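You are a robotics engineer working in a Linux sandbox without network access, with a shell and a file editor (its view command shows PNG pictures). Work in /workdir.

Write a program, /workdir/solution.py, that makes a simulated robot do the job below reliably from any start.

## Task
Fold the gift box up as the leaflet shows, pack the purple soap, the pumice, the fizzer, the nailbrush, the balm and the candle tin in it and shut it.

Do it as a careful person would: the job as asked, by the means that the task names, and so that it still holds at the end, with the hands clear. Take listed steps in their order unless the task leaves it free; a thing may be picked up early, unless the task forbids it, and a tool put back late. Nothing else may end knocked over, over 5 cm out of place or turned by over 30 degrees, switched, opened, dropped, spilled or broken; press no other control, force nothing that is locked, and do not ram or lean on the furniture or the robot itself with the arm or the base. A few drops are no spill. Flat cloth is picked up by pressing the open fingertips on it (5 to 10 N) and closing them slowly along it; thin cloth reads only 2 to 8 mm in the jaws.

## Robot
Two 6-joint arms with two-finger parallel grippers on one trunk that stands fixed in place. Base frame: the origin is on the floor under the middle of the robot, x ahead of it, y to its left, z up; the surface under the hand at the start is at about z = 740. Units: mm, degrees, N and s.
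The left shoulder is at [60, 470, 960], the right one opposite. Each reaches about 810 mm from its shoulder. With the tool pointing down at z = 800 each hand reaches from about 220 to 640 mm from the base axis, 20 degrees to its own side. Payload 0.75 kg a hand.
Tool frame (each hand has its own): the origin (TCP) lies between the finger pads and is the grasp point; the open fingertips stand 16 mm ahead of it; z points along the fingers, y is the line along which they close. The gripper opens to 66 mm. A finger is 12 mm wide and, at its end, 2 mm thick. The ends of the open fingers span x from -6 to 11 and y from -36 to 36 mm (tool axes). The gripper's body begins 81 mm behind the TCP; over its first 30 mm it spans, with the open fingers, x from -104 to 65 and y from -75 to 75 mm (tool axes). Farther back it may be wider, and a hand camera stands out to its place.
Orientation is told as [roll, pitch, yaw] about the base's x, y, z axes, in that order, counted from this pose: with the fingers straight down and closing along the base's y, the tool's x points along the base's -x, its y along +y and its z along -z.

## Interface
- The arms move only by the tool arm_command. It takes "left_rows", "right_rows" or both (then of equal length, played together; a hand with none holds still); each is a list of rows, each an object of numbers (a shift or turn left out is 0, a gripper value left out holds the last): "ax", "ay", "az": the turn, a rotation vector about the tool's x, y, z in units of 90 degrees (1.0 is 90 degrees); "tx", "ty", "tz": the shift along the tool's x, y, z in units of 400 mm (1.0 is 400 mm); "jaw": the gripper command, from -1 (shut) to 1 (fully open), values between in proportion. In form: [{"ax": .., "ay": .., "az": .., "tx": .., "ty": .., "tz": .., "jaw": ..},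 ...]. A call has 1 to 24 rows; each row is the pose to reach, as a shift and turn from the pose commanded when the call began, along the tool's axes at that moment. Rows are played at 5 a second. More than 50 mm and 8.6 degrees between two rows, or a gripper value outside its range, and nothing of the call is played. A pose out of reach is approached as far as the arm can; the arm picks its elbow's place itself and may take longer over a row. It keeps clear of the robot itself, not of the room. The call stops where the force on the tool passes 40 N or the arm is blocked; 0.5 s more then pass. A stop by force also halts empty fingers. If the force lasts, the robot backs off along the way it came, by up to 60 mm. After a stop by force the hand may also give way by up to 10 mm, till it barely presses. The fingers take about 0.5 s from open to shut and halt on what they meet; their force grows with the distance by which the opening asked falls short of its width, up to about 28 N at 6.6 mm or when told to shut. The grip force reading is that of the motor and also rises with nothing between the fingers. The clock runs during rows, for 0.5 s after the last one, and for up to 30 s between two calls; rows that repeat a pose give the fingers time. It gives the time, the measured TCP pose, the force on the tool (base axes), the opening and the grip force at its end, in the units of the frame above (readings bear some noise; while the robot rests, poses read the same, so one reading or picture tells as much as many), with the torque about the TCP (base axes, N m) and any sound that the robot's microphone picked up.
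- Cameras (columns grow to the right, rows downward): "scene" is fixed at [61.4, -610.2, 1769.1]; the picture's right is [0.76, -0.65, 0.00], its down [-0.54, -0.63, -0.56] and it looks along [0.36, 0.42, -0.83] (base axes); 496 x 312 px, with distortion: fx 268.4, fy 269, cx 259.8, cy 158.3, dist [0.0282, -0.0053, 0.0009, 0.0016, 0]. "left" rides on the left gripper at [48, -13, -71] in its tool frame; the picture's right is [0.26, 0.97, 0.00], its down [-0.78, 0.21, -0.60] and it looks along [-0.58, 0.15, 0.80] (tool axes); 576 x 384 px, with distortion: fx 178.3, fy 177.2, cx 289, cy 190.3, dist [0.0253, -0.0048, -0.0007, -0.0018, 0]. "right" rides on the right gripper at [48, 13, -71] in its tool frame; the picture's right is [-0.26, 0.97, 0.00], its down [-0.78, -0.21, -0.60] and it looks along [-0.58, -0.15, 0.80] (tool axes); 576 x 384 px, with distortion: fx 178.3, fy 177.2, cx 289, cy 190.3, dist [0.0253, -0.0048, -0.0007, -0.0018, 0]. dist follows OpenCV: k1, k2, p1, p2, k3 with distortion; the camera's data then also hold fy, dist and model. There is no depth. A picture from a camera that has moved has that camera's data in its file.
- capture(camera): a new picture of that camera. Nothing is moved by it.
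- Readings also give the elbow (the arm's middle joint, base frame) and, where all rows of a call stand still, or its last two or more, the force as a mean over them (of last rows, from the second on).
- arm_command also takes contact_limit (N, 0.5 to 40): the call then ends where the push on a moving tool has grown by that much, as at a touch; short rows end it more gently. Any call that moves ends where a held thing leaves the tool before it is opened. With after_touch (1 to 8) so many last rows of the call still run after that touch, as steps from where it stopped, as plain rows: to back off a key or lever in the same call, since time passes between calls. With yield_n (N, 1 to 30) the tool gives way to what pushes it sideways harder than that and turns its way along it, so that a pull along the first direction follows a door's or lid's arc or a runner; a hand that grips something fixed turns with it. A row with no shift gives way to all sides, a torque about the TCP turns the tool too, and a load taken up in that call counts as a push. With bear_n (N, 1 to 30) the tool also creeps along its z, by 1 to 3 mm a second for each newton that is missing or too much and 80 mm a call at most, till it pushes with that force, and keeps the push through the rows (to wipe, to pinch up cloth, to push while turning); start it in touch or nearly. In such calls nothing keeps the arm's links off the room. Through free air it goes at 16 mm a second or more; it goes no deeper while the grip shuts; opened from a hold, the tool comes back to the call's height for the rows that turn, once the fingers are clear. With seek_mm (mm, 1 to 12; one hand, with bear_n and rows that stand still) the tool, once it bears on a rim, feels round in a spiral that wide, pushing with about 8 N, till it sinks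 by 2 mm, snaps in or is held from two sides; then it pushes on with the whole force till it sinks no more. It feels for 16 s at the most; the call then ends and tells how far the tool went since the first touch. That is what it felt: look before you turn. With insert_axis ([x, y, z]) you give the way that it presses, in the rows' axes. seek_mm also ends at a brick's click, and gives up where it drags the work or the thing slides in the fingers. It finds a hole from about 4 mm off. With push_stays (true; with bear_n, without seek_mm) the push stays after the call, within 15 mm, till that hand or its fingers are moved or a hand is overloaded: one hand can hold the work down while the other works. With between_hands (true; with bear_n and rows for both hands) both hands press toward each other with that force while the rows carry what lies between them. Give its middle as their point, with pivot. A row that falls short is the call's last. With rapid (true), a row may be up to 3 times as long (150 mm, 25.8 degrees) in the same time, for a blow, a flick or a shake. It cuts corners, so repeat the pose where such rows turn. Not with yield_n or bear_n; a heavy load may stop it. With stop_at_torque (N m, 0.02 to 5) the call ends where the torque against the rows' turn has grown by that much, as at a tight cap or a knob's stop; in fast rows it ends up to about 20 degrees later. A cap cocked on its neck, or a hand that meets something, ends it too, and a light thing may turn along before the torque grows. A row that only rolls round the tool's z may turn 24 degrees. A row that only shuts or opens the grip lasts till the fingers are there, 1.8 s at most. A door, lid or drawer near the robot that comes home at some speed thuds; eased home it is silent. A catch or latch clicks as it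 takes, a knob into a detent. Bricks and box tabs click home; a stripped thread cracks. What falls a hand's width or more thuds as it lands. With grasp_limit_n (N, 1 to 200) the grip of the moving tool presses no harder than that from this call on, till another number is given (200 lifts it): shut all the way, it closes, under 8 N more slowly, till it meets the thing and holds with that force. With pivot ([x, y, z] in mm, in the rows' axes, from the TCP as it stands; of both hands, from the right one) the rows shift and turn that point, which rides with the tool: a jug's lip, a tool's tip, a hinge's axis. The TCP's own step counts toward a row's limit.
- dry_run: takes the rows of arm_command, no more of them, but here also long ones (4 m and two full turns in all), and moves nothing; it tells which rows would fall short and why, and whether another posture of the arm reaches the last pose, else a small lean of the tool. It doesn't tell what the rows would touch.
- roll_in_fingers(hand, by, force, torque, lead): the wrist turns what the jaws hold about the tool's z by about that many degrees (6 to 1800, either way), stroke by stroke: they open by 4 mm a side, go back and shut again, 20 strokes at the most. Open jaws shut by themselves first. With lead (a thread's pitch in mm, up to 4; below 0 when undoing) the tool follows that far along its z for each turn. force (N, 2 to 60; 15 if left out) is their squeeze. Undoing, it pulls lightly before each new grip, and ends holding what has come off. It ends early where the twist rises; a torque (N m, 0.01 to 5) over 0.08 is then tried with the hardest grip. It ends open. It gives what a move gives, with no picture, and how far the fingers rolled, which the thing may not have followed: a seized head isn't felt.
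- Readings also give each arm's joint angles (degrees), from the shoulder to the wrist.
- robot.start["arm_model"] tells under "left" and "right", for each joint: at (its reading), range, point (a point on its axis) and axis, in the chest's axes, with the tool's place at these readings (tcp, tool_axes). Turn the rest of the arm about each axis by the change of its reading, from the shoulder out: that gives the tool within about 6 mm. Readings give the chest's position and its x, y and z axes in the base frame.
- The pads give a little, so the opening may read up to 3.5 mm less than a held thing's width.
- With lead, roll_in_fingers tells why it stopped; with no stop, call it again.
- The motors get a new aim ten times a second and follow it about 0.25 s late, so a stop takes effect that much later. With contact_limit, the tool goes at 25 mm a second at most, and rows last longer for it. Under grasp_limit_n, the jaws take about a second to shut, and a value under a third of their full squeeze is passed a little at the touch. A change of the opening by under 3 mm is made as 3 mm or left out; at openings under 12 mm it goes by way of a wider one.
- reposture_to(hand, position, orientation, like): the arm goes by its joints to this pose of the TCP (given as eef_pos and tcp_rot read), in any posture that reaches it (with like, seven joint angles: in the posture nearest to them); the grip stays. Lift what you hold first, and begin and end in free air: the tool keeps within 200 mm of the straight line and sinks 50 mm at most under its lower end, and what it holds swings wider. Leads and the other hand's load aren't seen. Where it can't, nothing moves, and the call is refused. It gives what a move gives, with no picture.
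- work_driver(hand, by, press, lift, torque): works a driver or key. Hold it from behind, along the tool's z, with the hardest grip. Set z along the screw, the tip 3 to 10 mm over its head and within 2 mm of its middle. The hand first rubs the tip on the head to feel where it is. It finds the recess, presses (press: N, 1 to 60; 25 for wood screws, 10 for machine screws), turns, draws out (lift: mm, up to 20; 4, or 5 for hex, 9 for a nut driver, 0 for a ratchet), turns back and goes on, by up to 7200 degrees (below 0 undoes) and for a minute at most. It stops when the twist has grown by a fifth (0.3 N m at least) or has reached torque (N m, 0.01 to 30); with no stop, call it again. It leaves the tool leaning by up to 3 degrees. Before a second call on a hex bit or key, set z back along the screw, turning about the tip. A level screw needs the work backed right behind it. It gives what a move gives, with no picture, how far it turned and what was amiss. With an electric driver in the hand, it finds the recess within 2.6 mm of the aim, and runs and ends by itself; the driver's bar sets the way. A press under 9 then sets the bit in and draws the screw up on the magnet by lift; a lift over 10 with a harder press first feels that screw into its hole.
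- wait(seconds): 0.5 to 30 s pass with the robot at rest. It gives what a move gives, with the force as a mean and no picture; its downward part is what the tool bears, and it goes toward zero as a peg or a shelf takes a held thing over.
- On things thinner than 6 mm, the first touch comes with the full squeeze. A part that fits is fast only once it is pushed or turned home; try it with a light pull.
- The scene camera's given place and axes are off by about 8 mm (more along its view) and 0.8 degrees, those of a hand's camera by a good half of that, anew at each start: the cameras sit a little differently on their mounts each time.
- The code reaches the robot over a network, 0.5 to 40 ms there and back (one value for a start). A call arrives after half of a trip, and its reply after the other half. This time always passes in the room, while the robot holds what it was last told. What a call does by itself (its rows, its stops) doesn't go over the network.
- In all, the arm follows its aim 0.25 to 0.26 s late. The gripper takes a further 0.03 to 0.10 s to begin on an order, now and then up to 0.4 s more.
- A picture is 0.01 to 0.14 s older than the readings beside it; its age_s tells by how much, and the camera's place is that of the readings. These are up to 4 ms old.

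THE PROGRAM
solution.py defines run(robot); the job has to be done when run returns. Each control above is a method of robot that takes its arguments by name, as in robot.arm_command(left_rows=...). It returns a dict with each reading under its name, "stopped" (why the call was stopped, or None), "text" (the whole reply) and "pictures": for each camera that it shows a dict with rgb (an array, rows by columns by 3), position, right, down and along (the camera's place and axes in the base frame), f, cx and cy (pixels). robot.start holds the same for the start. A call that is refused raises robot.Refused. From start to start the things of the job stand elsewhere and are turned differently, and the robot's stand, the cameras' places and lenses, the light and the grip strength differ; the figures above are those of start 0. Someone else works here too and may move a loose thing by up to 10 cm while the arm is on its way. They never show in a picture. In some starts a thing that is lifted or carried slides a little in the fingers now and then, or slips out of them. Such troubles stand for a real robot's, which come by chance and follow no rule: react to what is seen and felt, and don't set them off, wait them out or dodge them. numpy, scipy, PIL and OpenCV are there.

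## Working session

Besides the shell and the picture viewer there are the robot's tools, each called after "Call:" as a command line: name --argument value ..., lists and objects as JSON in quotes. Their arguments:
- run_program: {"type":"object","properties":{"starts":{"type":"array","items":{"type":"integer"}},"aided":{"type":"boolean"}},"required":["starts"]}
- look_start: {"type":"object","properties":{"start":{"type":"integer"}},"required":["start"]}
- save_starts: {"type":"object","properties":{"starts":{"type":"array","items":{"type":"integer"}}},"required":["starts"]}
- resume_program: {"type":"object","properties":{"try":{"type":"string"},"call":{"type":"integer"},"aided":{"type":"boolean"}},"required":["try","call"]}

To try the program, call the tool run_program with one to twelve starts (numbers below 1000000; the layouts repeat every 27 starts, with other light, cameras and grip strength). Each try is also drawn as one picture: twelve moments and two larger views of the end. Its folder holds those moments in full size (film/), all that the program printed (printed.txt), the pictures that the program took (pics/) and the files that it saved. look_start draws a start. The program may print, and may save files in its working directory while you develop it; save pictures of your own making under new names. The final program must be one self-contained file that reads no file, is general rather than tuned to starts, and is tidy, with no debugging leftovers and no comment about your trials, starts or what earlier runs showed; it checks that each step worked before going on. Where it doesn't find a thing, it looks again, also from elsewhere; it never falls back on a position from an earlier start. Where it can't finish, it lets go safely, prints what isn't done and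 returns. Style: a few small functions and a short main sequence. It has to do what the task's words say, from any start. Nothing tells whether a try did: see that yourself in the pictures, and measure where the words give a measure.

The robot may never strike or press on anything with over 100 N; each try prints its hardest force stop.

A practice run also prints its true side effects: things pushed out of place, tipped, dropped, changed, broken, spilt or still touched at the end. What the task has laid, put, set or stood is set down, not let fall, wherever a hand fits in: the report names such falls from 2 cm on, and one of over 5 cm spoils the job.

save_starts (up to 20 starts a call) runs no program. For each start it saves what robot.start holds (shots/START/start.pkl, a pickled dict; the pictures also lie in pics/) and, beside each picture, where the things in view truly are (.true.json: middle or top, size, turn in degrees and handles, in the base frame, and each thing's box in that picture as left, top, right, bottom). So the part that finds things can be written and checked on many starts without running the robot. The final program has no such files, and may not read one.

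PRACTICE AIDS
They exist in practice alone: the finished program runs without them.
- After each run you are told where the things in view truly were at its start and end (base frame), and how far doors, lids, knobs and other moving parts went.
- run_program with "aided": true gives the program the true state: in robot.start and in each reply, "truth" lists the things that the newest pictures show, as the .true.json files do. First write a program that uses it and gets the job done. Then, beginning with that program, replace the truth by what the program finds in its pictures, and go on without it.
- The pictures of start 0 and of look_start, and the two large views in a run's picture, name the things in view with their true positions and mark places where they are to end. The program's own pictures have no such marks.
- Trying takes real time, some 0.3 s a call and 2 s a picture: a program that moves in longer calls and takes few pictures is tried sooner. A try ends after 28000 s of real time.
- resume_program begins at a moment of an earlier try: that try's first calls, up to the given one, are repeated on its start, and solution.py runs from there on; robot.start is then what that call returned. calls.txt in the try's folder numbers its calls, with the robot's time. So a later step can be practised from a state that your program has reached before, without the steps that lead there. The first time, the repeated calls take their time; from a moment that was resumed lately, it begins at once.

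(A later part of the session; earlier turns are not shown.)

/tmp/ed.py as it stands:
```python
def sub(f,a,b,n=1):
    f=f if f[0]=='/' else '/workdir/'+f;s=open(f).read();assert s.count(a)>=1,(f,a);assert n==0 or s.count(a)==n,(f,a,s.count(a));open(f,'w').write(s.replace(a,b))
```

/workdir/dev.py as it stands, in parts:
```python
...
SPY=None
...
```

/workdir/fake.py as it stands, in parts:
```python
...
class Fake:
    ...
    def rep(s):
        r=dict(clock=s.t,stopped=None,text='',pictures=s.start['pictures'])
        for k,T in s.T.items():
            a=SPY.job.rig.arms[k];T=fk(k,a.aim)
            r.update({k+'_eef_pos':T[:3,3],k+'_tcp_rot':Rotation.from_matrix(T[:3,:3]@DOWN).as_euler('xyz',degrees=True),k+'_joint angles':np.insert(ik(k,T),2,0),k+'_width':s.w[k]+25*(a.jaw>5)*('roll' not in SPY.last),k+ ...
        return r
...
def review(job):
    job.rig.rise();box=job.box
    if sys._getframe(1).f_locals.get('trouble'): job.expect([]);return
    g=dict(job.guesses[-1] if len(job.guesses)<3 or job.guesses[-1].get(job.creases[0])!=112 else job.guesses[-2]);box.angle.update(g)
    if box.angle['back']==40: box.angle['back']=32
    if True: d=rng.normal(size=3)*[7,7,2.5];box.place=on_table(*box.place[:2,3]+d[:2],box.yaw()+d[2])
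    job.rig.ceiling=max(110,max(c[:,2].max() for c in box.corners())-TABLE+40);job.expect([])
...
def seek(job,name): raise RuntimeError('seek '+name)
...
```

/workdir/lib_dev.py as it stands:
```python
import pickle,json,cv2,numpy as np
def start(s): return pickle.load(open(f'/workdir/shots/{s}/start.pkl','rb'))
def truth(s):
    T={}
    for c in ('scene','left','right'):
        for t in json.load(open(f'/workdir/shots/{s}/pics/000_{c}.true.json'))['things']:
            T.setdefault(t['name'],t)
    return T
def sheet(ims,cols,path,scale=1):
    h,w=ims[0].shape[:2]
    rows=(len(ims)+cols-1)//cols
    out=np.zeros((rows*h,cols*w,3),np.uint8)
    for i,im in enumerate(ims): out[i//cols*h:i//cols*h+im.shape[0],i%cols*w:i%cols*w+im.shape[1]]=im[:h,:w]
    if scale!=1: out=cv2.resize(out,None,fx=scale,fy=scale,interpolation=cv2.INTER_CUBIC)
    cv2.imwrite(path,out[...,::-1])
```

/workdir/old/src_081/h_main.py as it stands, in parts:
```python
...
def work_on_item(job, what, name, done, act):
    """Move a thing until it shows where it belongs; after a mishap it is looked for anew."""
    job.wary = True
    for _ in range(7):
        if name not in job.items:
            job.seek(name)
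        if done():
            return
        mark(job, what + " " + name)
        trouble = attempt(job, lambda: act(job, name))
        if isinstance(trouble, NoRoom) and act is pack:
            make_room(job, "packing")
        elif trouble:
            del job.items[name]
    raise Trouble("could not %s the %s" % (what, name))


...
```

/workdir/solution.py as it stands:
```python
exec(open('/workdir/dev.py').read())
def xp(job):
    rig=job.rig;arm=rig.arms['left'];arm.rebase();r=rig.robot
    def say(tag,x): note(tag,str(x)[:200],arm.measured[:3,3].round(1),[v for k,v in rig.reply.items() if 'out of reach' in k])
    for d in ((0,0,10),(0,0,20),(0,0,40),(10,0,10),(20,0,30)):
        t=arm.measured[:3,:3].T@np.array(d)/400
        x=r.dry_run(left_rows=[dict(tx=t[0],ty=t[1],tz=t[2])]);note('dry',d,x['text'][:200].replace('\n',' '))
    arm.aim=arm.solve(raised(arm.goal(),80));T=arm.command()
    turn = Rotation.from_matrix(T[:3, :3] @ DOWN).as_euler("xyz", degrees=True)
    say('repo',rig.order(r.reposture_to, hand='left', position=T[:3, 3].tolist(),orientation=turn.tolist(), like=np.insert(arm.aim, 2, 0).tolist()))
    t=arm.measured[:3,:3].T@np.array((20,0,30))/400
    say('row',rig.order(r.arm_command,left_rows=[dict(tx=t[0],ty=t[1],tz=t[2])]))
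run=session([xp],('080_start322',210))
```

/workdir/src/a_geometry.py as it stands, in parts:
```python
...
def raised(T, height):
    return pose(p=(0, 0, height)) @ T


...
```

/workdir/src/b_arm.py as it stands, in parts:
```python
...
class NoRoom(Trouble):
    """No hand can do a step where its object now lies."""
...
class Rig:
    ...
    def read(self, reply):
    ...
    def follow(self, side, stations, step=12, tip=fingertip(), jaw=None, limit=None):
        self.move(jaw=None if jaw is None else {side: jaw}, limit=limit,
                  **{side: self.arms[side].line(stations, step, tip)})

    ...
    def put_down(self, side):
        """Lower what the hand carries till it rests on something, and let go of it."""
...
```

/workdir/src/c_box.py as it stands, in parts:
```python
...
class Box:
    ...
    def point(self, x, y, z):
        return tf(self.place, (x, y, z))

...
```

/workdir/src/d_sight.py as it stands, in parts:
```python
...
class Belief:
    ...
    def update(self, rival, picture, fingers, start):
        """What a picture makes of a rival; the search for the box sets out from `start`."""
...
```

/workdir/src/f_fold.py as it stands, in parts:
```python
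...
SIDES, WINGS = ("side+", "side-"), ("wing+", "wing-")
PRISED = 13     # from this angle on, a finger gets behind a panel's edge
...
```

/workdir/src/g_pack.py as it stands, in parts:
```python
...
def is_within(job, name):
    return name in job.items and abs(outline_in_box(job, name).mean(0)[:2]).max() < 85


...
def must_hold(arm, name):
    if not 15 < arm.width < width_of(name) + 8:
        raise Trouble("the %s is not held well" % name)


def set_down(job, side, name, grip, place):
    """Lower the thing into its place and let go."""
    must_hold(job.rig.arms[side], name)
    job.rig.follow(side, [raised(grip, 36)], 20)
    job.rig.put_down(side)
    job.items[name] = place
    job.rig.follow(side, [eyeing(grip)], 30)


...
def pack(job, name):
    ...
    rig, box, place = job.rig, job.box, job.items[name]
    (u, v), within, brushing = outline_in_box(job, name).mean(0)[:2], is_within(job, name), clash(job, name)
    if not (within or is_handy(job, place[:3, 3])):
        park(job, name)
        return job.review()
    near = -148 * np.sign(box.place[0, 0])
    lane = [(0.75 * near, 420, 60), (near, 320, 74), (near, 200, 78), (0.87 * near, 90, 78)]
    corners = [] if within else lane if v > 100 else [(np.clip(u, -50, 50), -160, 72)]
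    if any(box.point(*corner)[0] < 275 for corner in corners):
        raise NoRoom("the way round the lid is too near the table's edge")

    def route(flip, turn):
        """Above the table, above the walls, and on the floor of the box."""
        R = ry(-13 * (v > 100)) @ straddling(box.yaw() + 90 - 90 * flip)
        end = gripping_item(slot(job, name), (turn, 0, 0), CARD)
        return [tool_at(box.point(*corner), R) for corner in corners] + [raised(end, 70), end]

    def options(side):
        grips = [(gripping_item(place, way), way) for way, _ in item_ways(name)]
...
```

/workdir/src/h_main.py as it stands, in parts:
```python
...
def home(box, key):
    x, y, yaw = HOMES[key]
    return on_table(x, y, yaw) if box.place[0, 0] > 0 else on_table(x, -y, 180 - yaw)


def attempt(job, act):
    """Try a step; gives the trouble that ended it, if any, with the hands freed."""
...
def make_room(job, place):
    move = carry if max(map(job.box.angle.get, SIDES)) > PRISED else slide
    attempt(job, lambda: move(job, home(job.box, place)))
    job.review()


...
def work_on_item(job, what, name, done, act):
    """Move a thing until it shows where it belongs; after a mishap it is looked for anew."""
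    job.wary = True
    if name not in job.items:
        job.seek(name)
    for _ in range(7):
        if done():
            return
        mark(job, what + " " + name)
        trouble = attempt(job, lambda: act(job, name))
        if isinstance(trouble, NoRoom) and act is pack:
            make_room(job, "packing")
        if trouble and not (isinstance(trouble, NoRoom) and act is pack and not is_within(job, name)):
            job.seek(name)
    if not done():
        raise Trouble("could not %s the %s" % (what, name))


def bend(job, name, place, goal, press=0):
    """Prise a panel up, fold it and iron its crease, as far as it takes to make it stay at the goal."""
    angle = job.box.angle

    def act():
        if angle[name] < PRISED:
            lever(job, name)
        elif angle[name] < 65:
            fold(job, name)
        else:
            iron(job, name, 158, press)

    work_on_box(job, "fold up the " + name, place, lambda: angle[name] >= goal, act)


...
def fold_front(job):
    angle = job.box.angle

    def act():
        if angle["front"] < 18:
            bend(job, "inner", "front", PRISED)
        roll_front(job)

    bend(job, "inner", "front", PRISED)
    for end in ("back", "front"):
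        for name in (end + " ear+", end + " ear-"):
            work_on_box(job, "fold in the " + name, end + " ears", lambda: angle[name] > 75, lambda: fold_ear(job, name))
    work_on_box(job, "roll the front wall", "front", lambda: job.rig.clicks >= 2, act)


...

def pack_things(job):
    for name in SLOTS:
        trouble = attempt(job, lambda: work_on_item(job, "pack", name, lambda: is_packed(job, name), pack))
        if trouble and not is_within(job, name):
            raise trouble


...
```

```bash
cd /workdir; cat > /tmp/e4.py <<'E'
exec(open('/tmp/ed.py').read())
sub('src/g_pack.py','''    job.rig.follow(side, [raised(grip, 36)], 20)
    job.rig.put_down(side)
''','''    job.rig.follow(side, [raised(grip, 36)], 20)
    must_hold(job.rig.arms[side], name)
    job.rig.put_down(side)
''')
sub('fake.py',"s.w[k]+25*(a.jaw>5)*('roll' not in SPY.last)","s.w[k]+25*(a.jaw>5 or len(a.load)>0)*('roll' not in SPY.last)")
E
python3 /tmp/e4.py; (time python3 fake.py 0 1 2 3 4 5 6 7 8 9 10 11) > /tmp/f1.txt 2>&1 & python3 fake.py 12 13 14 15 16 17 19 20 23 24 25 > /tmp/f2.txt 2>&1; wait; cat /tmp/f1.txt /tmp/f2.txt | grep -v "WARN GAP shut" | sed 's/fold up the //g; s/fold in the //g' | cut -c1-220
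```

```text
0 DONE t=1173 cpu=25
   carries: ['back ear+', 'roll the front wall', 'wing-', 'pack pumice', 'pack pumice'] parked 3
1 DONE t=1173 cpu=39
   carries: ['back ear+', 'roll the front wall', 'pack pumice'] parked 5
2 DONE t=1166 cpu=33
   carries: ['back ear+', 'roll the front wall', 'pack pumice'] parked 4
3 DONE t=1202 cpu=37
   carries: ['back ear+', 'front ear-', 'pack pumice'] parked 5
4 DONE t=1170 cpu=42
   carries: ['back ear+', 'front ear-', 'pack pumice'] parked 5
5 DONE t=1172 cpu=41
   carries: ['back ear+', 'front ear+', 'pack pumice'] parked 5
6 DONE t=1107 cpu=34
   carries: ['back ear+', 'roll the front wall'] parked 4
7 DONE t=1121 cpu=26
   carries: ['back ear+', 'roll the front wall', 'pack pumice'] parked 3
8 DONE t=1159 cpu=33
   carries: ['back ear+', 'roll the front wall', 'pack pumice', 'pack pumice', 'pack pumice'] parked 4
9 DONE t=1229 cpu=38
   carries: ['back ear-', 'front ear-', 'roll the front wall', 'wing-', 'wing-', 'pack balm'] parked 4
10 DONE t=1143 cpu=30
   carries: ['back ear+', 'roll the front wall', 'pack pumice'] parked 4
11 DONE t=1147 cpu=29
   carries: ['back ear+', 'front ear-', 'roll the front wall', 'pack pumice'] parked 3

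real	6m53.271s
user	6m48.526s
sys	0m0.338s
12 DONE t=1180 cpu=37
   carries: ['back ear+', 'roll the front wall', 'wing-', 'pack pumice', 'pack pumice'] parked 4
13 DONE t=1126 cpu=30
   carries: ['back ear+', 'roll the front wall', 'pack pumice'] parked 4
14 DONE t=1177 cpu=41
   carries: ['back ear+', 'roll the front wall', 'pack pumice'] parked 5
15 DONE t=1126 cpu=28
   carries: ['back ear+', 'front ear-', 'pack pumice'] parked 3
16 DONE t=1146 cpu=31
   carries: ['back ear+', 'front ear-', 'pack pumice'] parked 4
17 DONE t=1182 cpu=44
   carries: ['back ear+', 'front ear+', 'pack nailbrush', 'pack nailbrush'] parked 5
19 DONE t=1136 cpu=38
   carries: ['back ear+', 'front ear-', 'roll the front wall', 'pack pumice'] parked 4
20 DONE t=1162 cpu=34
   carries: ['back ear+', 'front ear-', 'roll the front wall', 'pack pumice'] parked 4
23 DONE t=1186 cpu=38
   carries: ['back ear+', 'roll the front wall', 'pack pumice'] parked 5
24 DONE t=1183 cpu=37
   carries: ['back ear+', 'roll the front wall', 'wing-', 'pack balm'] parked 4
25 DONE t=1193 cpu=36
   carries: ['back ear+', 'roll the front wall', 'pack pumice'] parked 5
```

```bash
cd /workdir; cat > /tmp/e5.py <<'E'
exec(open('/tmp/ed.py').read())
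sub('src/g_pack.py','''    if any(box.point(*corner)[0] < 275 for corner in corners):
        raise NoRoom("the way round the lid is too near the table's edge")
''','')
f='src/h_main.py'
sub(f,'''    move = carry if max(map(job.box.angle.get, SIDES)) > PRISED else slide
    attempt(job, lambda: move(job, home(job.box, place)))
    job.review()
''','''    """Move the box, with whatever lies in it, to one of its homes."""
    move = carry if max(map(job.box.angle.get, SIDES)) > PRISED else slide
    contents = {name: inv(job.box.place) @ job.items[name] for name in job.items if is_within(job, name)}
    attempt(job, lambda: move(job, home(job.box, place)))
    job.review()
    job.items.update({name: job.box.place @ spot for name, spot in contents.items()})
''')
sub(f,'''        if trouble and not (isinstance(trouble, NoRoom) and act is pack and not is_within(job, name)):
            job.seek(name)
''','''        elif trouble:
            job.seek(name)
''')
sub(f,'''def pack_things(job):
''','''def pack_things(job):
    make_room(job, "packing")
''')
E
python3 /tmp/e5.py; sed -n 215,470p src/f_fold.py
```

```text
    def holds(hand):
        return [([tool_at(box.point(*spot, CARD), R)], cost, 0, floor, (spot, R))
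                for spot in spots for R, cost in natural_turns(hand, box.point(*spot, 0))]

    side, (start, way), (spot, R) = choose_pair(rig, options, holds)
    holder, hold = OTHER[side], tool_at(box.point(*spot, CARD / 2), R)
    lift = TABLE + 120 - min(tf(T, fingertip())[2] for T in (start, hold))
    rig.travel(jaw={side: jaw, holder: 0}, **{side: raised(start, lift), holder: raised(hold, lift)})
    job.check(holder)
    rig.move(**{side: rig.arms[side].line([raised(start, 50)], 25), holder: rig.arms[holder].line([raised(hold, 50)], 25)})
    rig.land(holder, tool_at(box.point(*spot, CARD / 2), R), fingertip(), press)
    job.check(side)
    return side, way


def let_go(job, holder):
    job.rig.follow(holder, [job.rig.arms[holder].goal()])
    job.rig.rise()


def fold_ear(job, name):
    """Pinch an ear from above and twist it round while the other hand keeps the blank from turning."""
    rig, box, end = job.rig, job.box, 152
    wall, up = PANELS[name][0], np.sign(box.crease(name)[2, 1])

    def grip(angle, flip, stand=87):
        return pinching(box.altered({name: max(angle, -12), wall: stand}), name, 44, 6 * up, 90 * up, flip, 3 * (angle > 20))

    def options(hand):
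        paths = {flip: [grip(a, flip) for a in np.linspace(box.angle[name], end, 6)] for flip in FLIPS}
        return [(poses, 0, 10, 60, (poses[0], flip)) for flip, poses in paths.items()]

    job.expect([name], [-60], [-30], [0], [40])
    side, flip = take_places(job, options, [(0, -117 if name.startswith("back") else 120)], 60, 60, 12)
    start = box.angle[name]
    rig.follow(side, [grip(start, flip, box.angle[wall])])
    rig.follow(side, [grip(start, flip, box.angle[wall])], jaw=0)
    must_pinch(job, side, name)
    rig.follow(side, [grip(a, flip) for a in np.linspace(start, end, 12)])
    rig.wait(4)
    note("ear", name, side, flip, start, "w %.1f" % rig.arms[side].width)
    must_pinch(job, side, name)
    job.know({name: 89})
    rig.follow(side, [grip(a, flip) for a in np.linspace(end, 88, 6)])
    rig.follow(side, [grip(88, flip)], jaw=24)
    let_go(job, OTHER[side])


def scooping(box, angle, way):
    """The open hand, leaning outward, whose outer finger is behind the front wall."""
    lean = np.interp(angle, [15, 60], [-52, -60])
    return across(box, "front", on_arc(45, angle, 2), way[0], lean, *way[1:3], fingertip(way[2], OPEN))


def tucking(box, total, way):
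    """The pose and the opening with one finger behind the front wall and one on the inner wall, rolled so far."""
    front, rim, radius, height = (np.interp(total, [140, 180, 230, 270], values) for values in (
        [83, 80, 83, 90], [0, 6, 25, 80], [32, 33, 33, 33], [37, 34, 26, 20]))
    inner = on_arc(51, front, 0) + on_arc(6.9, front + rim, 0) + on_arc(radius, total, 2)
    outer = on_arc(height, front, 2)
    width = np.linalg.norm(inner - outer) - 1
    return across(box, "front", outer, way[0], -heading((inner - outer)[::2] * [-1, 1]), *way[1:3], fingertip(way[2], width)), width


def rim_pressing(box, way, shift=0):
    """The shut hand that stands on the rim near one end, leaning off that end, with its tips' edges across the rim."""
    end, tilt, swing, flip = way
    return tool_at(box.point(64 * end, -85 + shift, 56), rz(box.yaw() + swing) @ ry(tilt * end) @ DOWN @ rz(90 * flip))


def lift_front(job, side, way):
    """Bend the inner wall and lift the front wall by it, till that stays up far enough for a finger to get behind."""
    rig, box = job.rig, job.box
    level = stand_up(job, side, "inner", way)
    rig.follow(side, [(raised(leaning(box, "inner", a, way), level), down(4)) for a in np.linspace(0, 34, 4)])
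    rig.wait(3)
    rig.follow(side, [raised(leaning(box, "inner", 34 - a / 9, way, a), level) for a in np.linspace(0, 62, 8)], 6)
    rig.wait(2)
    peek(job, side, "lifted")
    rig.follow(side, [raised(leaning(box, "inner", 5, way, 30), level)])
    rig.follow(side, [raised(leaning(box, "inner", 5, way, 30), level)] * 3, jaw=[OPEN])
    peek(job, side, "let go")
    return level


def tuck_front(job, side, way, start, level):
    """Push the front wall upright with one finger, roll the inner wall down with the other, and squeeze the two."""
    rig, box = job.rig, job.box
    crease = box.crease("front")[:3, :3]
    rig.follow(side, [(raised(scooping(box, a, way), level), crease @ on_arc(0, a, -4.5 * (a > 20))) for a in np.linspace(start, 88, 12)], 8)
    peek(job, side, "scooped")
    if (tf(rig.arms[side].now(), fingertip()) - tf(rig.arms[side].goal(), fingertip())) @ crease[:, 0] > 4.5:
        raise Trouble("the front wall does not come upright")
    rig.follow(side, [(raised(tucking(box, 140, way)[0], level), crease @ [-3, 0, -2])] * 4, jaw=[OPEN, tucking(box, 140, way)[1]])
    for totals in np.split(np.linspace(144, 270, 20), 5):
        poses, widths = zip(*[tucking(box, t, way) for t in totals])
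        force = crease @ [-np.interp(totals[-1], [190, 270], [2, 6]), 0, -3]
        rig.follow(side, [(raised(T, level), force) for T in poses], 5, jaw=[rig.arms[side].jaw, *widths])
        peek(job, side, "tuck %.0f" % totals[-1])
        if rig.arms[side].width > widths[-1] + 9:
            raise Trouble("the inner wall does not roll down")
    rig.follow(side, [(raised(poses[-1], level), force)] * 6, jaw=[0])
    peek(job, side, "squeezed")


def lock_front(job, side, way):
    """While one hand eases its squeeze of the double wall, the other presses the rim flat, so that the tabs click in."""
    rig, box, presser = job.rig, job.box, OTHER[side]
    stay, hold = (rig.arms[side].goal(), down(6)), rig.arms[presser].goal()
    box.angle.update(front=90, rim=60, inner=120)
    rig.follow(side, [stay] * 2)
    rig.follow(presser, [hold, raised(hold, 25), behind(box, hold, 70, 100)], 25)
    rig.move(**{presser: rig.arms[presser].swing([rig.arms[presser].solve(behind(box, rim_pressing(box, way), 170, 60))])})
    for back in (90, 0):
        rig.follow(presser, [behind(box, rim_pressing(box, way), back, 25)], 25)
        job.belief.loosen(6, {})
        job.belief.fit(Picture(rig, presser))
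    for shift in (0, 5, -5):
        T = rim_pressing(box, way, shift)
        rig.follow(presser, [raised(T, 12), raised(T, 5), (T, down(6)), (T, down(22)), (T, down(22))])
        peek(job, presser, "on rim")
        for limit in (14, 8, 4):
            rig.follow(side, [stay] * 4, limit=limit)
        rig.follow(side, [stay] * 4, jaw=[13])
        peek(job, presser, "eased")
        if rig.clicks >= 2:
            job.know({"front": 89, "rim": 88, "inner": 92})
            break
        rig.follow(side, [stay] * 4, jaw=[0], limit=200)
        rig.follow(presser, [raised(T, 12)])
    rig.follow(side, [stay[0]] * 4, jaw=[30 if rig.clicks >= 2 else OPEN])
    rig.follow(presser, [raised(T, 20), behind(box, T, 90, 40)], 20)


def roll_front(job):
    """Raise the front wall, unless it stands already, roll the inner wall down over the ears and lock it."""
    rig, box = job.rig, job.box
    flat, start = box.angle["front"] < 18, max(12, box.angle["front"] - 18)

    def poses(way):
        first = ([astride(box, "inner", way), leaning(box, "inner", 34, way), leaning(box, "inner", 27, way, 62)] if flat
                 else [scooping(box, start, way) @ pose(p=(0, 0, -45))])
        return first + [scooping(box, 25, way), tucking(box, 268, way)[0]]

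    options = [(poses(way), 0.2 * abs(way[1]), 30, 10, (poses(way)[0], way)) for way in fold_ways(box, "inner", (-28, 28))]
    presses = [(rim_pressing(box, way), way) for way in itertools.product(FLIPS, (30, 38), range(-40, 41, 20), FLIPS)]
    side, (first, way), press = choose_pair(
        rig, lambda hand: [(path[-1:], cost - room, 10, 10, result) for room, cost, path, _, result in ranked(rig, hand, options)],
        lambda hand: [([behind(box, T, 170, 60), T, rig.arms[hand].pressing(T, down(22))], 0.2 * abs(way[2]), 0, 0, way)
                      for T, way in presses])
    note("roll", side, way, press)
    job.expect(["front", "rim", "inner"], [0, 0, 50], [26, 3, 62], [50, 2, 65], [50, 30, 75], [89, 48, 112])
    take_places(job, lambda hand: [o for o in options if hand == side and o[4][1] == way], [(0, 35), (0, 55)], OPEN, 50, 20)
    if not flat:
        rig.follow(side, [first], 25)
    tuck_front(job, side, way, start, lift_front(job, side, way) if flat else 0)
    lock_front(job, side, press)


def shutting(box, total, way):
    """The shut hand behind the lid, when back wall and lid together are folded so far."""
    swing, roll = way
    back = min(total, 90)
    along, under, lean = (np.interp(total, [17, 50, 90, 180], values) for values in (
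        [302, 293, 282, 272], [16, 6, 3, 2], [60, 62, 48, 22]))
    point = tf(box.altered({"back": back, "lid": total - back}).panel("lid"), (0, along, -under))
    return tool_at(point, rz(box.yaw() - 90 + swing) @ ry(-lean) @ DOWN @ rz(roll))


def shutting_ways(box, totals):
    return [([shutting(box, a, way) for a in totals], 0.2 * abs(way[0]), 0, 8, way)
            for way in itertools.product((-30, 0, 30), range(0, 360, 90))]


def raise_back(job):
    """Lift the lid by one of its wings, then push it upright from behind, which folds the back wall up."""
    rig, box = job.rig, job.box

    def grip(angle, way):
        name, tilt, flip = way
        back = np.sign(box.crease(name)[:3, 1] @ box.place[:3, 1])
        return pinching(box.altered({"back": angle, "lid": 0}), name, 24, -28 * back, tilt * back, flip)

    start = box.angle["back"]
    job.expect(["back"], [17], [40])
    side, way = take_places(job, lambda hand: [
        ([grip(a, way) for a in (start, 30, 60)], 0, 30, 10, (grip(start, way), way))
        for way in itertools.product(WINGS, (20, 32, 44), FLIPS)], [(0, -10), (-30, -10), (30, -10)], 30, 62, 16)
    arm = rig.arms[side]
    rig.follow(side, [grip(start, way)])
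    rig.follow(side, [grip(start, way)], jaw=0)
    must_pinch(job, side, way[0])
    rig.follow(side, [grip(a, way) for a in np.linspace(start, 60, 8)], 15)
    rig.wait(2)
    rig.follow(side, [grip(a, way) for a in np.linspace(60, 32, 4)], 15)
    rig.follow(side, [grip(32, way)] * 2 + [grip(32, way) @ pose(p=(0, 0, -110))], 25, jaw=[30])
    job.belief.loosen(3, {"back": 8, "lid": 1}, [{"back": a} for a in (0, 17, 30)])
    job.belief.fit(Picture(rig, side))
    start = box.angle["back"]
    if start < 10:
        raise Trouble("the lid did not stay up")
    _, way = choose(rig, lambda hand: shutting_ways(box, (start, 60, 94)) if hand == side else [])
    rig.move(jaw={side: 0}, **{side: arm.swing([arm.solve(behind(box, shutting(box, start, way), 45, 130))])})
    rig.follow(side, [behind(box, shutting(box, start, way))], 30)
    rig.follow(side, [shutting(box, a, way) for a in np.linspace(start, 94, 8)], 15)
    rig.wait(3)
    rig.follow(side, [shutting(box, a, way) for a in np.linspace(94, 38, 5)] + [behind(box, shutting(box, 38, way))], 20)
    let_go(job, OTHER[side])


def fronting(box, way, y, z):
    """The shut hand that points at the box from in front of it."""
    return across(box, "front", (-91.5 - y, 0, z - CARD / 2), way[0], -55, *way[1:3], fingertip())


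def shut_lid(job):
    """One hand pushes the lid over from behind; the other steadies the box, then bends the flap in behind the front wall."""
    rig, box = job.rig, job.box
    start = box.angle["back"] + box.angle["lid"]
    side, way, guide = choose_pair(
        rig, lambda hand: shutting_ways(box, (start, 90, 135, 168)),
        lambda hand: [([fronting(box, way, -84, 55), fronting(box, way, -72, 64)], awkward(way), 0, 15, way)
                      for way in itertools.product([0], TILTS, FLIPS)])
    helper, arm = OTHER[side], rig.arms[side]
    job.expect(["lid", "back"], [10, 50], [45, 55], [72, 85], [90, 90])
    rig.travel(jaw={side: 0, helper: 0}, **{side: behind(box, shutting(box, start, way)), helper: fronting(box, guide, -150, 120)})
    job.check(helper)
    rig.follow(helper, [fronting(box, guide, -84, 80), fronting(box, guide, -84, 63), (fronting(box, guide, -84, 55), down(12))])
    rig.follow(side, [shutting(box, a, way) for a in np.linspace(start, 140, 10)], 18)
    peek(job, helper, "140")
    rig.follow(helper, [fronting(box, guide, -84, 58), fronting(box, guide, -108, 80)])
    rig.follow(side, [shutting(box, a, way) for a in (150, 161)])
    peek(job, helper, "161")
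    rig.follow(helper, [fronting(box, guide, -66, 82)], 6)
    peek(job, helper, "flap in")
    rig.move(**{side: arm.line([shutting(box, 173, way)], 4), helper: rig.arms[helper].line([fronting(box, guide, -66, 65)], 2)})
    peek(job, helper, "173")
    note("lid short by %.1f" % arm.lag())
    rig.follow(helper, [fronting(box, guide, -125, 75)])
    if arm.lag() < 8:
        rig.follow(side, [shutting(box, 177, way)], 4)
    if arm.lag() < 8:
        rig.follow(side, [(shutting(box, 180, way), down(10))], 4)
        rig.wait(2)
        peek(job, helper, "pressed")
        note("lid short by %.1f" % arm.lag())
    rig.follow(side, [shutting(box, a, way) for a in (172, 160, 140)], 12)
    rig.follow(helper, [fronting(box, guide, -170, 120)], 25)
```

```bash
cd /workdir; python3 fake.py 3 | cut -c1-200; printf "exec(open('/workdir/dev.py').read())\nrun=session()\n" > solution.py; cat summ.py
```

```text
3 DONE t=1222 cpu=39
   carries: ['fold in the back ear+', 'roll the front wall', 'fold up the wing-'] parked 5
    593 1206 WARN GAP shut the lid ['order:225', 'shut_lid:451'] (16,)
"""summ.py NNN: per start, the steps with their counts, and the troubles"""
import sys,glob,re,itertools
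for d in sorted(glob.glob('runs/%s_start*'%sys.argv[1])):
    L=open(d+'/log.txt').read().split('\n');out=[];last=None
    for l in L:
        m=re.match(r' *(\d+) +(\d+) == (.*?) \|',l)
        if m:
            w=re.sub(r'fold (up|in) the |the |purple | wall| tin','',m[3]).replace('put aside ','p:').replace('pack ','k:').replace('front ear','fe').replace('back ear','be').replace('prise up a side','prise').replace('straighten blank','str')
            if w==last: out[-1][1]+=1
            else: out.append([w,1,''])
            last=w
        elif 'no room' in l and out: out[-1][2]+='c'
        elif 'TROUBLE' in l and out: out[-1][2]+='[%s %s]'%(l.split()[0],l.split('TROUBLE ')[1][:34])
        elif ' lever ' in l and out and int(re.search(r'lean (\d+)',l)[1])<=36: out[-1][2]+='x'
    print(d.split('_start')[1],' '.join(w+('*%d'%n if n>1 else '')+t for w,n,t in out if n>1 or t),'|',open(d+'/printed.txt').read().strip()[-70:])
```

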